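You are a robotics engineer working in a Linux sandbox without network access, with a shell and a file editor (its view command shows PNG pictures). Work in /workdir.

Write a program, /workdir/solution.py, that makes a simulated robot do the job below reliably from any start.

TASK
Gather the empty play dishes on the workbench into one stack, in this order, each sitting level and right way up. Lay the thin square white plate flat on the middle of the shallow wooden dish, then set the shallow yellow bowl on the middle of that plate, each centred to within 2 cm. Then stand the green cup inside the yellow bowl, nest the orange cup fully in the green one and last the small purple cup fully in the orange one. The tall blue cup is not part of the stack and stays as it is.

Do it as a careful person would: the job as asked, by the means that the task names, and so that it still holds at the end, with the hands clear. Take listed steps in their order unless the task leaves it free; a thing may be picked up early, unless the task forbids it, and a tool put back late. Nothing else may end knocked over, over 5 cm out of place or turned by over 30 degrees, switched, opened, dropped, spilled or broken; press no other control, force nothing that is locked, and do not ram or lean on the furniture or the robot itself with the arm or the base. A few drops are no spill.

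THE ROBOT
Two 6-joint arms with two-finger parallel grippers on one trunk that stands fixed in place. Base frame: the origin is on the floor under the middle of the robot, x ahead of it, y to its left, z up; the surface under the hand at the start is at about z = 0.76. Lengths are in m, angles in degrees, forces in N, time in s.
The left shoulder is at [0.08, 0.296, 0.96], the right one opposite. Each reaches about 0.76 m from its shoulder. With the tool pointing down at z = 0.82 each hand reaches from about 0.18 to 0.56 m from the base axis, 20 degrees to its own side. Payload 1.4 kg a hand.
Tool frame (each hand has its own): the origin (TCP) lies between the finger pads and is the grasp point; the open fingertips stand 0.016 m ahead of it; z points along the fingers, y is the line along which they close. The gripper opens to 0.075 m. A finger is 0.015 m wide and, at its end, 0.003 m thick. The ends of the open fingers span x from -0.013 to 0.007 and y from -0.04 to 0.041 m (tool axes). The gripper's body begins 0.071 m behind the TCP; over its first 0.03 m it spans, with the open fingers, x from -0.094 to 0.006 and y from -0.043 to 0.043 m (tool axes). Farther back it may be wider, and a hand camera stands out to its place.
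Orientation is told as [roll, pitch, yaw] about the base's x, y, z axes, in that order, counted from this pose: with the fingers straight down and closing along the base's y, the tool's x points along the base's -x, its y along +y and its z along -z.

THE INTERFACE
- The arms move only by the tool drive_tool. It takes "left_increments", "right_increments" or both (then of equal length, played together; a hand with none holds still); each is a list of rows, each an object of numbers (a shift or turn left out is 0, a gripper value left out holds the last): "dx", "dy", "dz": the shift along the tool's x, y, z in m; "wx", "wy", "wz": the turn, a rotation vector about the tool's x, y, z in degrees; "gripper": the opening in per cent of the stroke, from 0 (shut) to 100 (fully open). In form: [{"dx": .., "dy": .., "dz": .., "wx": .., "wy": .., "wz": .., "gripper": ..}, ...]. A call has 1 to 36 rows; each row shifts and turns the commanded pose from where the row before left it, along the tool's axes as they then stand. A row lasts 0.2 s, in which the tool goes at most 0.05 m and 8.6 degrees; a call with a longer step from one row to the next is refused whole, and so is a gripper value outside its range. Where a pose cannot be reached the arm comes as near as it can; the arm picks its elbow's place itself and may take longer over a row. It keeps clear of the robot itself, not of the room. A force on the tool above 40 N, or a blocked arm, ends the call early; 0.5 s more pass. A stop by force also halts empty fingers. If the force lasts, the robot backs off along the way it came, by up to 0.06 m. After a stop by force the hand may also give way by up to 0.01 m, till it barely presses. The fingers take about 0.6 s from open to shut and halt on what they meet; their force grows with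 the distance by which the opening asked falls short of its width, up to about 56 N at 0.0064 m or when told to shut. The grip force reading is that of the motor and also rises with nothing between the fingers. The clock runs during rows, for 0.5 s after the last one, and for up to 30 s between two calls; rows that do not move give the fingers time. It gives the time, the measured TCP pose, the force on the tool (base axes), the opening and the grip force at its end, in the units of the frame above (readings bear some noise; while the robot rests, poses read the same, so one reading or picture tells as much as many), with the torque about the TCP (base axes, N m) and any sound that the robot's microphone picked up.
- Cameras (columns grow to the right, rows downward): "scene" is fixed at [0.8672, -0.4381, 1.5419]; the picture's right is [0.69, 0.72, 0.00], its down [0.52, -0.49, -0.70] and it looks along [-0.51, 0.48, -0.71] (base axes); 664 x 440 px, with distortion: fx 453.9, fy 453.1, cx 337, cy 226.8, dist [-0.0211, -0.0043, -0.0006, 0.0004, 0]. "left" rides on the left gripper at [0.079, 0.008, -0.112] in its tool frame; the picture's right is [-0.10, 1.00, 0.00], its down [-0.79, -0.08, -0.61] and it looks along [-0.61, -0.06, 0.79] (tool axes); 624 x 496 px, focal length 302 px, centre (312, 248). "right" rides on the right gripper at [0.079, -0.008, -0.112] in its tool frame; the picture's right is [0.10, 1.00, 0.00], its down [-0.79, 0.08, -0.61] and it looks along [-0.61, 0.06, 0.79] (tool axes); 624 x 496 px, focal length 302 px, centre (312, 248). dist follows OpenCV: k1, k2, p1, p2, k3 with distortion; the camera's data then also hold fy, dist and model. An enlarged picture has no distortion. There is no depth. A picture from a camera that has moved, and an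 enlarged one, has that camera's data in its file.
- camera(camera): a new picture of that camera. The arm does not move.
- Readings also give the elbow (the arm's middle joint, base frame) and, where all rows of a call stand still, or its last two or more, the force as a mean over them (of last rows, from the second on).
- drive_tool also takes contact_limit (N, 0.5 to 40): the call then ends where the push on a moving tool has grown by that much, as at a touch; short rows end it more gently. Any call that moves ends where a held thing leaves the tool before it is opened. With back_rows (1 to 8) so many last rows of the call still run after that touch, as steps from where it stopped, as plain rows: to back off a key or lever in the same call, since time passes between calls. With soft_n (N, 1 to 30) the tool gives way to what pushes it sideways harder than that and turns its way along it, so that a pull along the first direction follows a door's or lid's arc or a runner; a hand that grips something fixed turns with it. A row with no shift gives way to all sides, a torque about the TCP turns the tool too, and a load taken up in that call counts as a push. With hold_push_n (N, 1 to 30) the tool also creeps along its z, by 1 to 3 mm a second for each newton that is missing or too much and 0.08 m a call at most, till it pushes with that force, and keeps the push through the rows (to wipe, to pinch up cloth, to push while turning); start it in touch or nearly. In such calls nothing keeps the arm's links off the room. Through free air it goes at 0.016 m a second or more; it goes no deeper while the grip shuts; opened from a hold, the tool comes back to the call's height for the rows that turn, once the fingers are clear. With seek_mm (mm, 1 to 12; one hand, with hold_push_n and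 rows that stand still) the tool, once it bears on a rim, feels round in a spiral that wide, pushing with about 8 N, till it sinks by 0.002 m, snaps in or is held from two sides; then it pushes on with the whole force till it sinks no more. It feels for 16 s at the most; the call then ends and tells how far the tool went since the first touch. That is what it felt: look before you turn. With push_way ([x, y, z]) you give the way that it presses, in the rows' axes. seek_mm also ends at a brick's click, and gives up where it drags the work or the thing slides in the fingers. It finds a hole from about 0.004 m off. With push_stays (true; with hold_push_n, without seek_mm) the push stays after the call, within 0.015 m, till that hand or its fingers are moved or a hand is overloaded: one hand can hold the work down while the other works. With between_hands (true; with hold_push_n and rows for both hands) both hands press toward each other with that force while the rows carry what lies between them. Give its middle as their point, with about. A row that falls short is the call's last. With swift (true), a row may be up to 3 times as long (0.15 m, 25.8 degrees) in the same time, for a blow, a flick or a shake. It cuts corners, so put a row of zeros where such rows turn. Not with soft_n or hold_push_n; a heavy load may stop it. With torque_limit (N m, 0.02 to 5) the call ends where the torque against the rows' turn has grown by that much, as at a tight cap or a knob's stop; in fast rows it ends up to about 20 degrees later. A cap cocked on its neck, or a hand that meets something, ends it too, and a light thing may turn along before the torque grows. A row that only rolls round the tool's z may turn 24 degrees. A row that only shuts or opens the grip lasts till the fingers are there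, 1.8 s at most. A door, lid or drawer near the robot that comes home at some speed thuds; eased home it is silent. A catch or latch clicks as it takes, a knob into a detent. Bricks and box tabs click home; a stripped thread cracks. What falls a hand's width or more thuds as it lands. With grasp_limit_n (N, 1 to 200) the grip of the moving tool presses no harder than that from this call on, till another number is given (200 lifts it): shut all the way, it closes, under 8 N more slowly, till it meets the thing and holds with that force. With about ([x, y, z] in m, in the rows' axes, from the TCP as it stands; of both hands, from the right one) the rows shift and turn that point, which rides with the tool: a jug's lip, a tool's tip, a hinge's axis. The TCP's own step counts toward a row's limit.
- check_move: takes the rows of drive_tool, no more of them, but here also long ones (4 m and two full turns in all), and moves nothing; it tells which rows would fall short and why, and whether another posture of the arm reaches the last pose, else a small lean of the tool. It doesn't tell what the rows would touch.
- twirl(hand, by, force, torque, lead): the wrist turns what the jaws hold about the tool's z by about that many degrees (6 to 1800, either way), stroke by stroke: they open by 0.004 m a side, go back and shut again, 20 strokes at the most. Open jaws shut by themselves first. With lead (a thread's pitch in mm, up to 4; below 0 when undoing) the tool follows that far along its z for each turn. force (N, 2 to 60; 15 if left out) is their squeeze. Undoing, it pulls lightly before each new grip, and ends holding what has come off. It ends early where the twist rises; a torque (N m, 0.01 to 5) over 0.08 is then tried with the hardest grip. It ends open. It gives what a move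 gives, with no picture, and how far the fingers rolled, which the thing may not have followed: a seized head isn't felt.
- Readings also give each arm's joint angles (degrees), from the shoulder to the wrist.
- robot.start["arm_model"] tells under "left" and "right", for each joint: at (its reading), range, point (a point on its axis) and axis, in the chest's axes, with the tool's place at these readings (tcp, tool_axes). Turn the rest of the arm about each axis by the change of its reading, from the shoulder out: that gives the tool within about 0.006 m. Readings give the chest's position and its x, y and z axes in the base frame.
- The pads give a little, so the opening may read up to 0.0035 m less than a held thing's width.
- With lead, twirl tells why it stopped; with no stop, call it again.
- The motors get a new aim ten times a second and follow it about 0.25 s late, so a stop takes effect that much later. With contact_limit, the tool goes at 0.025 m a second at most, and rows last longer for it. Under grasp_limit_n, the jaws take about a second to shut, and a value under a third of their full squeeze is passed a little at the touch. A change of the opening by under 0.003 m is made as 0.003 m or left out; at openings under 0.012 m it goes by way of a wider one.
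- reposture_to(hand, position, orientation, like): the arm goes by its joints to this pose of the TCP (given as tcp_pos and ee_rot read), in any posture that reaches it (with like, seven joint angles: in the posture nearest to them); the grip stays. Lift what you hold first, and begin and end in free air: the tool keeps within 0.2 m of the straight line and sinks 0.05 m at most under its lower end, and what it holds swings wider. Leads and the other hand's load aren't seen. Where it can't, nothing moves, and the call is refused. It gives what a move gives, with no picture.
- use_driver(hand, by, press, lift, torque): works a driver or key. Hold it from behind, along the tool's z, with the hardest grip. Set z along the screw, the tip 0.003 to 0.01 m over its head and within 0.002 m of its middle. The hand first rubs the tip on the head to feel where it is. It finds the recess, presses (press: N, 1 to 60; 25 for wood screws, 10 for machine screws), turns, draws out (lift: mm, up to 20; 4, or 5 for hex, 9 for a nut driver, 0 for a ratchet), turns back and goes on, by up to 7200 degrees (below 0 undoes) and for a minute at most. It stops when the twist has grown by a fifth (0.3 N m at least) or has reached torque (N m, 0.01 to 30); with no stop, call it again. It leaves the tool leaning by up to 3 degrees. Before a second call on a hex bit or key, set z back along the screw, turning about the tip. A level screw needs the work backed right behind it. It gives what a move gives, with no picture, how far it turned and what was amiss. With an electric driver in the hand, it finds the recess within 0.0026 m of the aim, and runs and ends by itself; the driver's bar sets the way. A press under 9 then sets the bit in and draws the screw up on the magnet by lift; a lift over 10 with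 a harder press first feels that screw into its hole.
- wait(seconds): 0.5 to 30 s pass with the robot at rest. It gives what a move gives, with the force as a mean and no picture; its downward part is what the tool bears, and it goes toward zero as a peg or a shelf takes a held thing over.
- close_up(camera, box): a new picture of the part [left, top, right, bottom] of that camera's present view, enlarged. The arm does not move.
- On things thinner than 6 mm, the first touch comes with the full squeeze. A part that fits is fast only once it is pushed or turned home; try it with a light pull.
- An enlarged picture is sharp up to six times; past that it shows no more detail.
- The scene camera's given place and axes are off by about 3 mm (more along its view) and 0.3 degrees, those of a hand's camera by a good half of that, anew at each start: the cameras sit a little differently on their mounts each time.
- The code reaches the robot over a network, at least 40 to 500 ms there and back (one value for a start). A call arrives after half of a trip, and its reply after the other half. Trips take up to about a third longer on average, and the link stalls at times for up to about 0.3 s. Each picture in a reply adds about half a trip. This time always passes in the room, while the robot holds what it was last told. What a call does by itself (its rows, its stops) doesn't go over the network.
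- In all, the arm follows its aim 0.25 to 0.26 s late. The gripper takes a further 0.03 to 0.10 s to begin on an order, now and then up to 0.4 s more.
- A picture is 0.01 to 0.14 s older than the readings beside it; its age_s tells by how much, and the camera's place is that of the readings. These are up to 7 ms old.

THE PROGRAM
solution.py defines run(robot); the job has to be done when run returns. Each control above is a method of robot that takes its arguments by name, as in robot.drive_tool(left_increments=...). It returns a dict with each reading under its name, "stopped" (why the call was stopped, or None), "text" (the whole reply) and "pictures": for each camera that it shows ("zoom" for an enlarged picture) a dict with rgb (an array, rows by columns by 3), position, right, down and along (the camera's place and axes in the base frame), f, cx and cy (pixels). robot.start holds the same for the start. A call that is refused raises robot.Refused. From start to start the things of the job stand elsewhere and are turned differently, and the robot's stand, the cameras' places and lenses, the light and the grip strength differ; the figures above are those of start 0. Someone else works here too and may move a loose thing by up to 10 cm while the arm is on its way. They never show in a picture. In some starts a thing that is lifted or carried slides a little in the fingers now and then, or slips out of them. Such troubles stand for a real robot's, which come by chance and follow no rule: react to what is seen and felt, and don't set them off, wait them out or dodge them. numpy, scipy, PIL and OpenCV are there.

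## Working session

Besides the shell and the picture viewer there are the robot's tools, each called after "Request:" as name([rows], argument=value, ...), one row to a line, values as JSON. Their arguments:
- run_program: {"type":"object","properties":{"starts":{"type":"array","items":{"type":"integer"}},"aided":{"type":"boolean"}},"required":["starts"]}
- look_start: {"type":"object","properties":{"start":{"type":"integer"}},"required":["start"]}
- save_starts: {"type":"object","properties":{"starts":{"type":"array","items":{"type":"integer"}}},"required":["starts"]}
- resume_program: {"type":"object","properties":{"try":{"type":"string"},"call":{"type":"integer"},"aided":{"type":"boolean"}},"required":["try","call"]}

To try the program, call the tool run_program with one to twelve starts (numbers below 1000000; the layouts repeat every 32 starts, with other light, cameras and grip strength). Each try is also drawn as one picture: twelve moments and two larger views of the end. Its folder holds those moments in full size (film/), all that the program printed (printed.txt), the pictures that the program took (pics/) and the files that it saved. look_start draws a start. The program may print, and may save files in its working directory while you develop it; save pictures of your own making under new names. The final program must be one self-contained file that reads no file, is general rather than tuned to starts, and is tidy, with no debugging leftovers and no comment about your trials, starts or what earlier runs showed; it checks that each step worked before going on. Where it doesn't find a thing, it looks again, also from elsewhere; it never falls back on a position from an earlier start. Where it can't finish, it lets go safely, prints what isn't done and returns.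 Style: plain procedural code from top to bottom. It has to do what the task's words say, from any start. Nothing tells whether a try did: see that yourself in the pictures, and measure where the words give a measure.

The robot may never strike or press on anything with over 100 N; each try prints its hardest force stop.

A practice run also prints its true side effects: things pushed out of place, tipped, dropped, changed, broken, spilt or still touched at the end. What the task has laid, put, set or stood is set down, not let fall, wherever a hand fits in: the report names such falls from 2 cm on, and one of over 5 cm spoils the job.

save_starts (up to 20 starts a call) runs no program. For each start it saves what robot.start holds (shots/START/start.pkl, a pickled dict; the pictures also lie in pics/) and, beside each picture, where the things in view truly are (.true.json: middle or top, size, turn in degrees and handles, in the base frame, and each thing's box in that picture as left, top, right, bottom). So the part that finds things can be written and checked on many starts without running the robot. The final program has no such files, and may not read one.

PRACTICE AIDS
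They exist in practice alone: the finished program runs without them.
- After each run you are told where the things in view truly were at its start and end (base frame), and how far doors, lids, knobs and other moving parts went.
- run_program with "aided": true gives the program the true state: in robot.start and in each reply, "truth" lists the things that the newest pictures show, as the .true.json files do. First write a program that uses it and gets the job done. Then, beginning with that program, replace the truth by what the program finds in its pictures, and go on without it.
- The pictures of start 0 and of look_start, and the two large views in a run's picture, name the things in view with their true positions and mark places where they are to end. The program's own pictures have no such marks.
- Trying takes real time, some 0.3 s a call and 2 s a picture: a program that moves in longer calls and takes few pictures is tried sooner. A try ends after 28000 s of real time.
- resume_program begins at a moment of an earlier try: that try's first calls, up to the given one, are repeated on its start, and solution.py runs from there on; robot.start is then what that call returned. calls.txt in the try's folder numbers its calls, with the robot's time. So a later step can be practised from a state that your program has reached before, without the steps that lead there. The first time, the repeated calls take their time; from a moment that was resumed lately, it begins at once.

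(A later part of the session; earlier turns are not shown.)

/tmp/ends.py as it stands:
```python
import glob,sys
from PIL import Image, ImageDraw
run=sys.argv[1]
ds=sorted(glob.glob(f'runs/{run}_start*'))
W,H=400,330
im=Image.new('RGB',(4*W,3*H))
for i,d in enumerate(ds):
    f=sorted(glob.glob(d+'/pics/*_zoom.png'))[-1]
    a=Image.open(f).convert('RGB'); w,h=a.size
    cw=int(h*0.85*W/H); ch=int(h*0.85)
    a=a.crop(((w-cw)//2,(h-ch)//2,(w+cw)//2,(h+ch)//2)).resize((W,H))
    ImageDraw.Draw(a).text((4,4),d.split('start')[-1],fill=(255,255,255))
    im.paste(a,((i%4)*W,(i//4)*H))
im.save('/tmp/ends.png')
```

Request:
run_program(starts=[334,335,336,337,338,339,340,341,342,343])

```text
start 334: the program ran to its end; ended at 345 s after 187 calls; force stops 0; side effects: none; picture: runs/070_start334/film.png
truly, at the start (base frame, m): art tile middle [0.212, -0.566, 0.862], turned 45.0 degrees; coin dish middle [0.394, -0.344, 0.766], turned 77.0 degrees; bubble trough middle [0.585, -0.2, 0.781], turned -37.0 degrees; big nesting cup middle [0.492, -0.035, 0.79], turned -26.0 degrees; bubble cup top [0.585, -0.2, 0.764], turned -37.0 degrees; middle nesting cup middle [0.318, -0.198, 0.788], turned 3.0 degrees; nest cup top [0.492, -0.035, 0.764], turned -26.0 degrees; small nesting cup middle [0.401, -0.137, 0.786], turned -74.0 degrees; nest cup top [0.318, -0.198, 0.764], turned 3.0 degrees; plastic cup middle [0.212, -0.566, 0.81], turned 45.0 degrees; cell tester test button middle [0.29, -0.644, 0.789], slid to -0.0 (shut 0.0, open 0.003); rechargeable cell middle [0.213, -0.701, 0.791], turned -135.0 degrees; cell tester contact flap middle [0.347, -0.7, 0.84], turned to -0.0 degrees (shut 0.0, open 115.0); rechargeable cell middle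 [0.243, -0.731, 0.791], turned -135.0 degrees; cell tester middle [0.318, -0.672, 0.798], turned -135.0 degrees; rechargeable cell middle [0.273, -0.761, 0.791], turned -135.0 degrees
truly, at the end (base frame, m): art tile middle [0.392, -0.351, 0.766], turned 84.0 degrees; coin dish middle [0.394, -0.344, 0.766], turned 77.0 degrees; bubble trough middle [0.393, -0.355, 0.789], turned -168.0 degrees; big nesting cup middle [0.393, -0.356, 0.807], turned 128.0 degrees; middle nesting cup middle [0.393, -0.357, 0.808], turned 14.0 degrees; nest cup top [0.392, -0.355, 0.78], turned 128.0 degrees; small nesting cup middle [0.393, -0.358, 0.81], turned -33.0 degrees; nest cup top [0.392, -0.356, 0.784], turned 14.0 degrees; plastic cup middle [0.212, -0.566, 0.81], turned 45.0 degrees; disc polisher crank middle [0.442, -0.562, 0.822], turned to 0.0 degrees (shut 0.0, open 360.0); cell tester contact flap middle [0.347, -0.7, 0.84], turned to -0.0 degrees (shut 0.0, open 115.0); cell tester test button middle [0.29, -0.644, 0.789], slid to -0.0 (shut 0.0, open 0.003); disc polisher lid middle [0.511, -0.488, 0.849], turned to -0.0 degrees (shut 0.0, open 100.0); cell tester middle [0.318, -0.672, 0.798], turned -135.0 degrees; rechargeable cell middle [0.213, -0.701, 0.791], turned -135.0 degrees; rechargeable cell middle [0.243, -0.731, 0.791], turned -135.0 degrees
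truly, parts that move: cell tester test button slides from 0 (shut) to 3 (open) mm: -0 at the start, -0 to -0 on the way, -0 at the end; cell tester contact flap turns from 0 (shut) to 115 (open) degrees: -0 at the start, -0 to -0 on the way, -0 at the end; disc polisher crank turns from 0 (shut) to 360 (open) degrees: 0 at the start, 0 to 0 on the way, 0 at the end; disc polisher lid turns from 0 (shut) to 100 (open) degrees: -0 at the start, -0 to -0 on the way, -0 at the end; orange bench drawer slides from 0 (shut) to 400 (open) mm: 0 at the start, 0 to 0 on the way, 0 at the end; toy safe number button slides from 0 (shut) to 3 (open) mm: -0 at the start, -0 to -0 on the way, -0 at the end
Trying again: the purple is not where it was.
The stack is complete.

start 335: the program ran to its end; ended at 343 s after 193 calls; force stops 0; side effects: none; picture: runs/070_start335/film.png
truly, at the start (base frame, m): art tile middle [0.5, -0.2, 0.862], turned 90.0 degrees; coin dish middle [0.478, -0.019, 0.766], turned 156.0 degrees; bubble trough middle [0.483, 0.21, 0.781], turned 75.0 degrees; big nesting cup middle [0.352, 0.474, 0.79], turned 108.0 degrees; bubble cup top [0.483, 0.21, 0.764], turned 75.0 degrees; middle nesting cup middle [0.325, 0.038, 0.788], turned -92.0 degrees; small nesting cup middle [0.346, 0.269, 0.786], turned 90.0 degrees; nest cup top [0.325, 0.038, 0.764], turned -92.0 degrees; plastic cup middle [0.5, -0.2, 0.81], turned 90.0 degrees; rechargeable cell middle [0.597, -0.295, 0.791], turned -90.0 degrees; circuit board contact flap middle [0.66, -0.402, 0.83], turned to -0.0 degrees (shut 0.0, open 115.0); rechargeable cell middle [0.639, -0.295, 0.791], turned -90.0 degrees; cell tester test button middle [0.61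, -0.2, 0.789], slid to -0.0 (shut 0.0, open 0.003); game disc middle [0.64, 0.243, 0.791], turned -90.0 degrees; disc stand middle [0.64, 0.243, 0.778], turned 90.0 degrees; circuit board middle [0.66, -0.51, 0.793], turned -90.0 degrees
truly, at the end (base frame, m): art tile middle [0.476, -0.031, 0.766], turned 68.0 degrees; coin dish middle [0.478, -0.019, 0.766], turned 156.0 degrees; bubble trough middle [0.478, -0.034, 0.789], turned 14.0 degrees; big nesting cup middle [0.478, -0.034, 0.807], turned 141.0 degrees; bubble cup top [0.478, -0.034, 0.772], turned 14.0 degrees; middle nesting cup middle [0.477, -0.034, 0.809], turned -94.0 degrees; nest cup top [0.478, -0.034, 0.781], turned 141.0 degrees; small nesting cup middle [0.478, -0.033, 0.811], turned 125.0 degrees; nest cup top [0.477, -0.034, 0.785], turned -94.0 degrees
truly, parts that move: circuit board contact flap turns from 0 (shut) to 115 (open) degrees: -0 at the start, -0 to -0 on the way, -0 at the end; cell tester test button slides from 0 (shut) to 3 (open) mm: -0 at the start, -0 to -0 on the way, -0 at the end; disc polisher lid turns from 0 (shut) to 100 (open) degrees: -0 at the start, -0 to -0 on the way, -0 at the end; disc polisher crank turns from 0 (shut) to 360 (open) degrees: 0 at the start, 0 to 0 on the way, 0 at the end; cell tester contact flap turns from 0 (shut) to 115 (open) degrees: -0 at the start, -0 to -0 on the way, -0 at the end; orange bench drawer slides from 0 (shut) to 400 (open) mm: 0 at the start, 0 to 0 on the way, 0 at the end
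Trying again: the green is not where it was.
The stack is complete.

start 336: the program ran to its end; ended at 363 s after 200 calls; force stops 0; side effects: none; picture: runs/070_start336/film.png
truly, at the start (base frame, m): art tile middle [0.5, -0.25, 0.862], turned 90.0 degrees; coin dish middle [0.468, -0.103, 0.766], turned 60.0 degrees; bubble trough middle [0.454, 0.078, 0.781], turned 168.0 degrees; big nesting cup middle [0.406, 0.249, 0.79], turned 29.0 degrees; bubble cup top [0.454, 0.078, 0.764], turned 168.0 degrees; middle nesting cup middle [0.306, -0.092, 0.788], turned -3.0 degrees; nest cup top [0.406, 0.249, 0.764], turned 29.0 degrees; small nesting cup middle [0.325, 0.002, 0.786], turned -175.0 degrees; nest cup top [0.306, -0.092, 0.764], turned -3.0 degrees; plastic cup middle [0.5, -0.25, 0.81], turned 90.0 degrees; rechargeable cell middle [0.597, -0.345, 0.791], turned -90.0 degrees; circuit board contact flap middle [0.66, -0.452, 0.83], turned to -0.0 degrees (shut 0.0, open 115.0); game disc middle [0.64, 0.099, 0.791], turned -90.0 degrees
truly, at the end (base frame, m): art tile middle [0.469, -0.104, 0.766], turned 150.0 degrees; coin dish middle [0.462, -0.098, 0.766], turned 57.0 degrees; bubble trough middle [0.476, -0.109, 0.789], turned 109.0 degrees; big nesting cup middle [0.476, -0.108, 0.807], turned -82.0 degrees; middle nesting cup middle [0.475, -0.108, 0.809], turned 80.0 degrees; nest cup top [0.476, -0.109, 0.781], turned -82.0 degrees; small nesting cup middle [0.474, -0.107, 0.811], turned -175.0 degrees; nest cup top [0.475, -0.109, 0.785], turned 80.0 degrees; plastic cup middle [0.501, -0.251, 0.81], turned 90.0 degrees; circuit board contact flap middle [0.66, -0.452, 0.83], turned to -0.0 degrees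 (shut 0.0, open 115.0); rechargeable cell middle [0.597, -0.345, 0.791], turned -90.0 degrees
truly, parts that move: circuit board contact flap turns from 0 (shut) to 115 (open) degrees: -0 at the start, -0 to -0 on the way, -0 at the end; disc polisher lid turns from 0 (shut) to 100 (open) degrees: -0 at the start, -0 to -0 on the way, -0 at the end; counting coin bank reset button slides from 0 (shut) to 3 (open) mm: -0 at the start, -0 to -0 on the way, -0 at the end; disc polisher crank turns from 0 (shut) to 360 (open) degrees: 0 at the start, 0 to 0 on the way, 0 at the end; cell tester contact flap turns from 0 (shut) to 115 (open) degrees: -0 at the start, -0 to -0 on the way, -0 at the end; cell tester test button slides from 0 (shut) to 3 (open) mm: -0 at the start, -0 to -0 on the way, -0 at the end; toy safe number button slides from 0 (shut) to 3 (open) mm: -0 at the start, -0 to -0 on the way, -0 at the end
Trying again: the orange is not where it was.
The stack is complete.

start 337: the program ran to its end; ended at 480 s after 268 calls; force stops 0; side effects: none; picture: runs/070_start337/film.png
truly, at the start (base frame, m): art tile middle [0.55, -0.25, 0.862], turned 90.0 degrees; coin dish middle [0.528, -0.004, 0.766], turned -160.0 degrees; bubble trough middle [0.539, 0.18, 0.781], turned -177.0 degrees; big nesting cup middle [0.383, 0.143, 0.79], turned -4.0 degrees; bubble cup top [0.539, 0.18, 0.764], turned -177.0 degrees; middle nesting cup middle [0.383, -0.144, 0.788], turned -54.0 degrees; nest cup top [0.383, 0.143, 0.764], turned -4.0 degrees; small nesting cup middle [0.369, -0.021, 0.786], turned -68.0 degrees; nest cup top [0.383, -0.144, 0.764], turned -54.0 degrees; plastic cup middle [0.55, -0.25, 0.81], turned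 90.0 degrees
truly, at the end (base frame, m): art tile middle [0.529, -0.013, 0.766], turned 111.0 degrees; coin dish middle [0.528, -0.004, 0.766], turned -160.0 degrees; bubble trough middle [0.525, -0.008, 0.789], turned -161.0 degrees; big nesting cup middle [0.525, -0.008, 0.807], turned -30.0 degrees; middle nesting cup middle [0.525, -0.008, 0.809], turned -83.0 degrees; nest cup top [0.525, -0.009, 0.78], turned -30.0 degrees; small nesting cup middle [0.524, -0.009, 0.811], turned -2.0 degrees; nest cup top [0.525, -0.008, 0.784], turned -83.0 degrees
truly, parts that move: disc polisher lid turns from 0 (shut) to 100 (open) degrees: -0 at the start, -0 to -0 on the way, -0 at the end; disc polisher crank turns from 0 (shut) to 360 (open) degrees: 0 at the start, 0 to 0 on the way, 0 at the end; toy safe number button slides from 0 (shut) to 3 (open) mm: -0 at the start, -0 to -0 on the way, -0 at the end; cell tester test button slides from 0 (shut) to 3 (open) mm: -0 at the start, -0 to -0 on the way, -0 at the end; cell tester contact flap turns from 0 (shut) to 115 (open) degrees: -0 at the start, -0 to -0 on the way, -0 at the end; orange bench drawer slides from 0 (shut) to 400 (open) mm: 0 at the start, 0 to 0 on the way, 0 at the end; yellow bench drawer slides from 0 (shut) to 400 (open) mm: 0 at the start, 0 to 0 on the way, 0 at the end; circuit board contact flap turns from 0 (shut) to 115 (open) degrees: -0 at the start, -0 to -0 on the way, -0 at the end
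Trying again: the orange is not where it was.
The stack is complete.

start 338: the program ran to its end; ended at 436 s after 230 calls; force stops 0; side effects: none; picture: runs/070_start338/film.png
truly, at the start (base frame, m): art tile middle [0.5, -0.3, 0.862], turned 90.0 degrees; coin dish middle [0.477, 0.03, 0.766], turned -171.0 degrees; bubble trough middle [0.497, 0.262, 0.781], turned -9.0 degrees; big nesting cup middle [0.5, 0.402, 0.79], turned -75.0 degrees; bubble cup top [0.497, 0.262, 0.764], turned -9.0 degrees; middle nesting cup middle [0.311, 0.151, 0.788], turned -94.0 degrees; small nesting cup middle [0.377, 0.24, 0.786], turned -94.0 degrees; nest cup top [0.311, 0.151, 0.764], turned -94.0 degrees; plastic cup middle [0.5, -0.3, 0.81], turned 90.0 degrees; rechargeable cell middle [0.597, -0.395, 0.791], turned -90.0 degrees; rechargeable cell middle [0.639, -0.395, 0.791], turned -90.0 degrees; cell tester test button middle [0.61, -0.3, 0.789], slid to -0.0 (shut 0.0, open 0.003); cell rack middle [0.66, -0.395, 0.769], turned -90.0 degrees; rechargeable cell middle [0.681, -0.395, 0.791], turned -90.0 degrees; cell tester middle [0.65, -0.3, 0.798], turned -90.0 degrees; circuit board middle [0.66, -0.61, 0.793], turned -90.0 degrees
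truly, at the end (base frame, m): art tile middle [0.482, 0.02, 0.766], turned 98.0 degrees; coin dish middle [0.477, 0.03, 0.766], turned -171.0 degrees; bubble trough middle [0.476, 0.021, 0.789], turned -54.0 degrees; big nesting cup middle [0.476, 0.022, 0.807], turned -85.0 degrees; middle nesting cup middle [0.475, 0.022, 0.809], turned 77.0 degrees; small nesting cup middle [0.477, 0.022, 0.811], turned 60.0 degrees; nest cup top [0.475, 0.022, 0.785], turned 77.0 degrees; plastic cup middle [0.5, -0.3, 0.81], turned 90.0 degrees
truly, parts that move: cell tester test button slides from 0 (shut) to 3 (open) mm: -0 at the start, -0 to -0 on the way, -0 at the end; disc polisher lid turns from 0 (shut) to 100 (open) degrees: -0 at the start, -0 to -0 on the way, -0 at the end; disc polisher crank turns from 0 (shut) to 360 (open) degrees: 0 at the start, 0 to 0 on the way, 0 at the end; counting coin bank reset button slides from 0 (shut) to 3 (open) mm: -0 at the start, -0 to -0 on the way, -0 at the end; toy safe number button slides from 0 (shut) to 3 (open) mm: -0 at the start, -0 to -0 on the way, -0 at the end; cell tester contact flap turns from 0 (shut) to 115 (open) degrees: -0 at the start, -0 to -0 on the way, -0 at the end; toy safe door turns from 0 (shut) to 110 (open) degrees: 0 at the start, 0 to 0 on the way, 0 at the end
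Trying again: the plate is not where it was.
The stack is complete.

start 339: the program ran to its end; ended at 341 s after 197 calls; force stops 0; side effects: none; picture: runs/070_start339/film.png
truly, at the start (base frame, m): art tile middle [0.55, -0.3, 0.862], turned 90.0 degrees; coin dish middle [0.525, 0.004, 0.766], turned -82.0 degrees; bubble trough middle [0.538, 0.164, 0.781], turned 34.0 degrees; big nesting cup middle [0.393, 0.215, 0.79], turned 45.0 degrees; bubble cup top [0.538, 0.164, 0.764], turned 34.0 degrees; middle nesting cup middle [0.386, -0.033, 0.788], turned -75.0 degrees; nest cup top [0.393, 0.215, 0.764], turned 45.0 degrees; small nesting cup middle [0.357, 0.079, 0.786], turned 174.0 degrees; nest cup top [0.386, -0.033, 0.764], turned -75.0 degrees; plastic cup middle [0.55, -0.3, 0.81], turned 90.0 degrees; rechargeable cell middle [0.647, -0.395, 0.791], turned -90.0 degrees; game disc middle [0.69, 0.113, 0.791], turned -90.0 degrees
truly, at the end (base frame, m): art tile middle [0.525, 0.006, 0.766], turned 93.0 degrees; coin dish middle [0.525, 0.004, 0.766], turned -82.0 degrees; bubble trough middle [0.532, 0.008, 0.789], turned 43.0 degrees; big nesting cup middle [0.532, 0.008, 0.807], turned -44.0 degrees; middle nesting cup middle [0.533, 0.009, 0.809], turned 14.0 degrees; small nesting cup middle [0.532, 0.01, 0.811], turned 112.0 degrees; plastic cup middle [0.55, -0.3, 0.81], turned 90.0 degrees
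truly, parts that move: cell tester test button slides from 0 (shut) to 3 (open) mm: -0 at the start, -0 to -0 on the way, -0 at the end; circuit board contact flap turns from 0 (shut) to 115 (open) degrees: -0 at the start, -0 to -0 on the way, -0 at the end; cell tester contact flap turns from 0 (shut) to 115 (open) degrees: -0 at the start, -0 to -0 on the way, -0 at the end; disc polisher lid turns from 0 (shut) to 100 (open) degrees: -0 at the start, -0 to -0 on the way, -0 at the end; disc polisher crank turns from 0 (shut) to 360 (open) degrees: 0 at the start, 0 to 0 on the way, 0 at the end; orange bench drawer slides from 0 (shut) to 400 (open) mm: 0 at the start, 0 to 0 on the way, 0 at the end; toy safe number button slides from 0 (shut) to 3 (open) mm: -0 at the start, -0 to -0 on the way, -0 at the end; counting coin bank reset button slides from 0 (shut) to 3 (open) mm: -0 at the start, -0 to -0 on the way, -0 at the end
Trying again: the orange is not where it was.
The stack is complete.

start 340: the program ran to its end; ended at 440 s after 233 calls; force stops 0; side effects: none; picture: runs/070_start340/film.png
truly, at the start (base frame, m): art tile middle [0.6, -0.3, 0.862], turned 90.0 degrees; coin dish middle [0.577, 0.062, 0.766], turned 82.0 degrees; bubble trough middle [0.605, 0.232, 0.781], turned -172.0 degrees; big nesting cup middle [0.456, 0.383, 0.79], turned 1.0 degrees; bubble cup top [0.605, 0.232, 0.764], turned -172.0 degrees; middle nesting cup middle [0.435, 0.048, 0.788], turned 64.0 degrees; nest cup top [0.456, 0.383, 0.764], turned 1.0 degrees; small nesting cup middle [0.471, 0.228, 0.786], turned 15.0 degrees; nest cup top [0.435, 0.048, 0.764], turned 64.0 degrees; plastic cup middle [0.6, -0.3, 0.81], turned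 90.0 degrees
truly, at the end (base frame, m): art tile middle [0.571, 0.065, 0.766], turned 69.0 degrees; coin dish middle [0.577, 0.062, 0.766], turned 82.0 degrees; bubble trough middle [0.572, 0.064, 0.789], turned -178.0 degrees; big nesting cup middle [0.572, 0.064, 0.807], turned 53.0 degrees; bubble cup top [0.572, 0.064, 0.772], turned -178.0 degrees; middle nesting cup middle [0.571, 0.063, 0.809], turned 133.0 degrees; nest cup top [0.572, 0.064, 0.781], turned 53.0 degrees; small nesting cup middle [0.572, 0.063, 0.811], turned -90.0 degrees; nest cup top [0.571, 0.063, 0.785], turned 133.0 degrees
truly, parts that move: cell tester test button slides from 0 (shut) to 3 (open) mm: -0 at the start, -0 to -0 on the way, -0 at the end; cell tester contact flap turns from 0 (shut) to 115 (open) degrees: -0 at the start, -0 to -0 on the way, -0 at the end; disc polisher lid turns from 0 (shut) to 100 (open) degrees: -0 at the start, -0 to -0 on the way, -0 at the end; disc polisher crank turns from 0 (shut) to 360 (open) degrees: 0 at the start, 0 to 0 on the way, 0 at the end; orange bench drawer slides from 0 (shut) to 400 (open) mm: 0 at the start, 0 to 0 on the way, 0 at the end; toy safe number button slides from 0 (shut) to 3 (open) mm: -0 at the start, -0 to -0 on the way, -0 at the end; counting coin bank reset button slides from 0 (shut) to 3 (open) mm: -0 at the start, -0 to -0 on the way, -0 at the end
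Trying again: the purple is not where it was.
The stack is complete.

start 341: the program ran to its end; ended at 428 s after 219 calls; force stops 0; side effects: none; picture: runs/070_start341/film.png
truly, at the start (base frame, m): art tile middle [0.55, -0.2, 0.862], turned 90.0 degrees; coin dish middle [0.519, 0.046, 0.766], turned -144.0 degrees; bubble trough middle [0.542, 0.268, 0.781], turned 1.0 degrees; big nesting cup middle [0.453, 0.418, 0.79], turned 30.0 degrees; bubble cup top [0.542, 0.268, 0.764], turned 1.0 degrees; middle nesting cup middle [0.404, 0.21, 0.788], turned 79.0 degrees; nest cup top [0.453, 0.418, 0.764], turned 30.0 degrees; small nesting cup middle [0.44, 0.302, 0.786], turned -179.0 degrees; nest cup top [0.404, 0.21, 0.764], turned 79.0 degrees; plastic cup middle [0.55, -0.2, 0.81], turned 90.0 degrees; rechargeable cell middle [0.647, -0.295, 0.791], turned -90.0 degrees; cell tester test button middle [0.66, -0.2, 0.789], slid to -0.0 (shut 0.0, open 0.003); rechargeable cell middle [0.689, -0.295, 0.791], turned -90.0 degrees; circuit board contact flap middle [0.71, -0.402, 0.83], turned to -0.0 degrees (shut 0.0, open 115.0); cell rack middle [0.71, -0.295, 0.769], turned -90.0 degrees; cell tester middle [0.7, -0.2, 0.798], turned -90.0 degrees
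truly, at the end (base frame, m): art tile middle [0.522, 0.049, 0.766], turned 121.0 degrees; coin dish middle [0.519, 0.046, 0.766], turned -144.0 degrees; bubble trough middle [0.52, 0.049, 0.789], turned -73.0 degrees; big nesting cup middle [0.519, 0.049, 0.807], turned 65.0 degrees; middle nesting cup middle [0.519, 0.048, 0.809], turned 154.0 degrees; small nesting cup middle [0.519, 0.047, 0.811], turned 85.0 degrees
truly, parts that move: cell tester test button slides from 0 (shut) to 3 (open) mm: -0 at the start, -0 to -0 on the way, -0 at the end; circuit board contact flap turns from 0 (shut) to 115 (open) degrees: -0 at the start, -0 to -0 on the way, -0 at the end; disc polisher lid turns from 0 (shut) to 100 (open) degrees: -0 at the start, -0 to -0 on the way, -0 at the end; disc polisher crank turns from 0 (shut) to 360 (open) degrees: 0 at the start, 0 to 0 on the way, 0 at the end; cell tester contact flap turns from 0 (shut) to 115 (open) degrees: -0 at the start, -0 to -0 on the way, -0 at the end; counting coin bank reset button slides from 0 (shut) to 3 (open) mm: -0 at the start, -0 to -0 on the way, -0 at the end; toy safe door turns from 0 (shut) to 110 (open) degrees: 0 at the start, 0 to 0 on the way, 0 at the end; toy safe number button slides from 0 (shut) to 3 (open) mm: -0 at the start, -0 to -0 on the way, -0 at the end
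The stack is complete.

start 342: the program ran to its end; ended at 418 s after 213 calls; force stops 0; side effects: none; picture: runs/070_start342/film.png
truly, at the start (base frame, m): art tile middle [0.6, -0.25, 0.862], turned 90.0 degrees; coin dish middle [0.567, -0.017, 0.766], turned -55.0 degrees; bubble trough middle [0.601, 0.148, 0.781], turned 3.0 degrees; big nesting cup middle [0.466, 0.285, 0.79], turned -68.0 degrees; bubble cup top [0.601, 0.148, 0.764], turned 3.0 degrees; middle nesting cup middle [0.43, 0.033, 0.788], turned 90.0 degrees; nest cup top [0.466, 0.285, 0.764], turned -68.0 degrees; small nesting cup middle [0.499, 0.153, 0.786], turned 173.0 degrees; nest cup top [0.43, 0.033, 0.764], turned 90.0 degrees; plastic cup middle [0.6, -0.25, 0.81], turned 90.0 degrees
truly, at the end (base frame, m): art tile middle [0.567, -0.016, 0.766], turned 34.0 degrees; coin dish middle [0.567, -0.017, 0.766], turned -56.0 degrees; bubble trough middle [0.567, -0.013, 0.789], turned 5.0 degrees; big nesting cup middle [0.566, -0.012, 0.806], turned -173.0 degrees; bubble cup top [0.567, -0.013, 0.772], turned 5.0 degrees; middle nesting cup middle [0.566, -0.011, 0.808], turned 40.0 degrees; nest cup top [0.567, -0.014, 0.78], turned -173.0 degrees; small nesting cup middle [0.566, -0.009, 0.81], turned -149.0 degrees; nest cup top [0.567, -0.012, 0.784], turned 40.0 degrees
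truly, parts that move: cell tester test button slides from 0 (shut) to 3 (open) mm: -0 at the start, -0 to -0 on the way, -0 at the end; circuit board contact flap turns from 0 (shut) to 115 (open) degrees: -0 at the start, -0 to -0 on the way, -0 at the end; cell tester contact flap turns from 0 (shut) to 115 (open) degrees: -0 at the start, -0 to -0 on the way, -0 at the end; disc polisher lid turns from 0 (shut) to 100 (open) degrees: -0 at the start, -0 to -0 on the way, -0 at the end; disc polisher crank turns from 0 (shut) to 360 (open) degrees: 0 at the start, 0 to 0 on the way, 0 at the end; orange bench drawer slides from 0 (shut) to 400 (open) mm: 0 at the start, 0 to 0 on the way, 0 at the end; toy safe number button slides from 0 (shut) to 3 (open) mm: -0 at the start, -0 to -0 on the way, -0 at the end
The stack is complete.

start 343: the program ran to its end; ended at 364 s after 197 calls; force stops 0; side effects: none; picture: runs/070_start343/film.png
truly, at the start (base frame, m): art tile middle [0.55, -0.3, 0.862], turned 90.0 degrees; coin dish middle [0.511, 0.061, 0.766], turned 87.0 degrees; bubble trough middle [0.558, 0.308, 0.781], turned -173.0 degrees; big nesting cup middle [0.416, 0.392, 0.79], turned -133.0 degrees; bubble cup top [0.558, 0.308, 0.764], turned -173.0 degrees; middle nesting cup middle [0.369, 0.088, 0.788], turned 58.0 degrees; nest cup top [0.416, 0.392, 0.764], turned -133.0 degrees; small nesting cup middle [0.42, 0.266, 0.786], turned -83.0 degrees; nest cup top [0.369, 0.088, 0.764], turned 58.0 degrees; plastic cup middle [0.55, -0.3, 0.81], turned 90.0 degrees; rechargeable cell middle [0.647, -0.395, 0.791], turned -90.0 degrees; cell tester test button middle [0.66, -0.3, 0.789], slid to -0.0 (shut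 0.0, open 0.003); game disc middle [0.69, 0.264, 0.791], turned -90.0 degrees; rechargeable cell middle [0.689, -0.395, 0.791], turned -90.0 degrees
truly, at the end (base frame, m): art tile middle [0.511, 0.062, 0.766], turned 78.0 degrees; coin dish middle [0.511, 0.061, 0.766], turned 87.0 degrees; bubble trough middle [0.512, 0.061, 0.789], turned 153.0 degrees; big nesting cup middle [0.512, 0.061, 0.807], turned -84.0 degrees; middle nesting cup middle [0.513, 0.061, 0.809], turned 138.0 degrees; small nesting cup middle [0.512, 0.063, 0.811], turned -18.0 degrees; plastic cup middle [0.55, -0.3, 0.81], turned 90.0 degrees
truly, parts that move: cell tester test button slides from 0 (shut) to 3 (open) mm: -0 at the start, -0 to -0 on the way, -0 at the end; circuit board contact flap turns from 0 (shut) to 115 (open) degrees: -0 at the start, -0 to -0 on the way, -0 at the end; cell tester contact flap turns from 0 (shut) to 115 (open) degrees: -0 at the start, -0 to -0 on the way, -0 at the end; disc polisher lid turns from 0 (shut) to 100 (open) degrees: -0 at the start, -0 to -0 on the way, -0 at the end; disc polisher crank turns from 0 (shut) to 360 (open) degrees: 0 at the start, 0 to 0 on the way, 0 at the end; orange bench drawer slides from 0 (shut) to 400 (open) mm: 0 at the start, 0 to 0 on the way, 0 at the end; toy safe door turns from 0 (shut) to 110 (open) degrees: 0 at the start, 0 to 0 on the way, 0 at the end; toy safe number button slides from 0 (shut) to 3 (open) mm: -0 at the start, -0 to -0 on the way, -0 at the end
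The stack is complete.
```

```bash
cd /workdir; python3 /tmp/ends.py 070; ls runs/070_start338/pics | grep png | tr '\n' ' '
```

```text
000_left.png 000_right.png 000_scene.png 004_scene.png 005_zoom.png 006_zoom.png 007_zoom.png 008_zoom.png 009_zoom.png 010_zoom.png 011_zoom.png 013_zoom.png 014_zoom.png 015_zoom.png 016_zoom.png 017_zoom.png 018_zoom.png 019_zoom.png 020_zoom.png 021_zoom.png 022_zoom.png 024_zoom.png 025_zoom.png 029_left.png 032_left.png 034_left.png 038_left.png 044_zoom.png 047_zoom.png 058_zoom.png 077_scene.png 078_zoom.png 081_left.png 083_left.png 085_left.png 089_left.png 092_left.png 094_left.png 100_scene.png 101_zoom.png 103_left.png 106_left.png 108_left.png 124_scene.png 125_zoom.png 127_left.png 130_left.png 132_left.png 136_left.png 139_left.png 141_left.png 145_left.png 148_left.png 151_left.png 160_scene.png 161_zoom.png 163_left.png 165_left.png 169_left.png 174_left.png 178_left.png 180_left.png 184_left.png 190_left.png 201_scene.png 202_zoom.png 205_left.png 207_left.png 210_left.png 214_left.png 216_left.png 223_left.png 229_scene.png 230_zoom.png 232_left.png 234_left.png 236_left.png 241_left.png 244_left.png 246_left.png 249_left.png 255_left.png 266_scene.png 267_zoom.png 
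```

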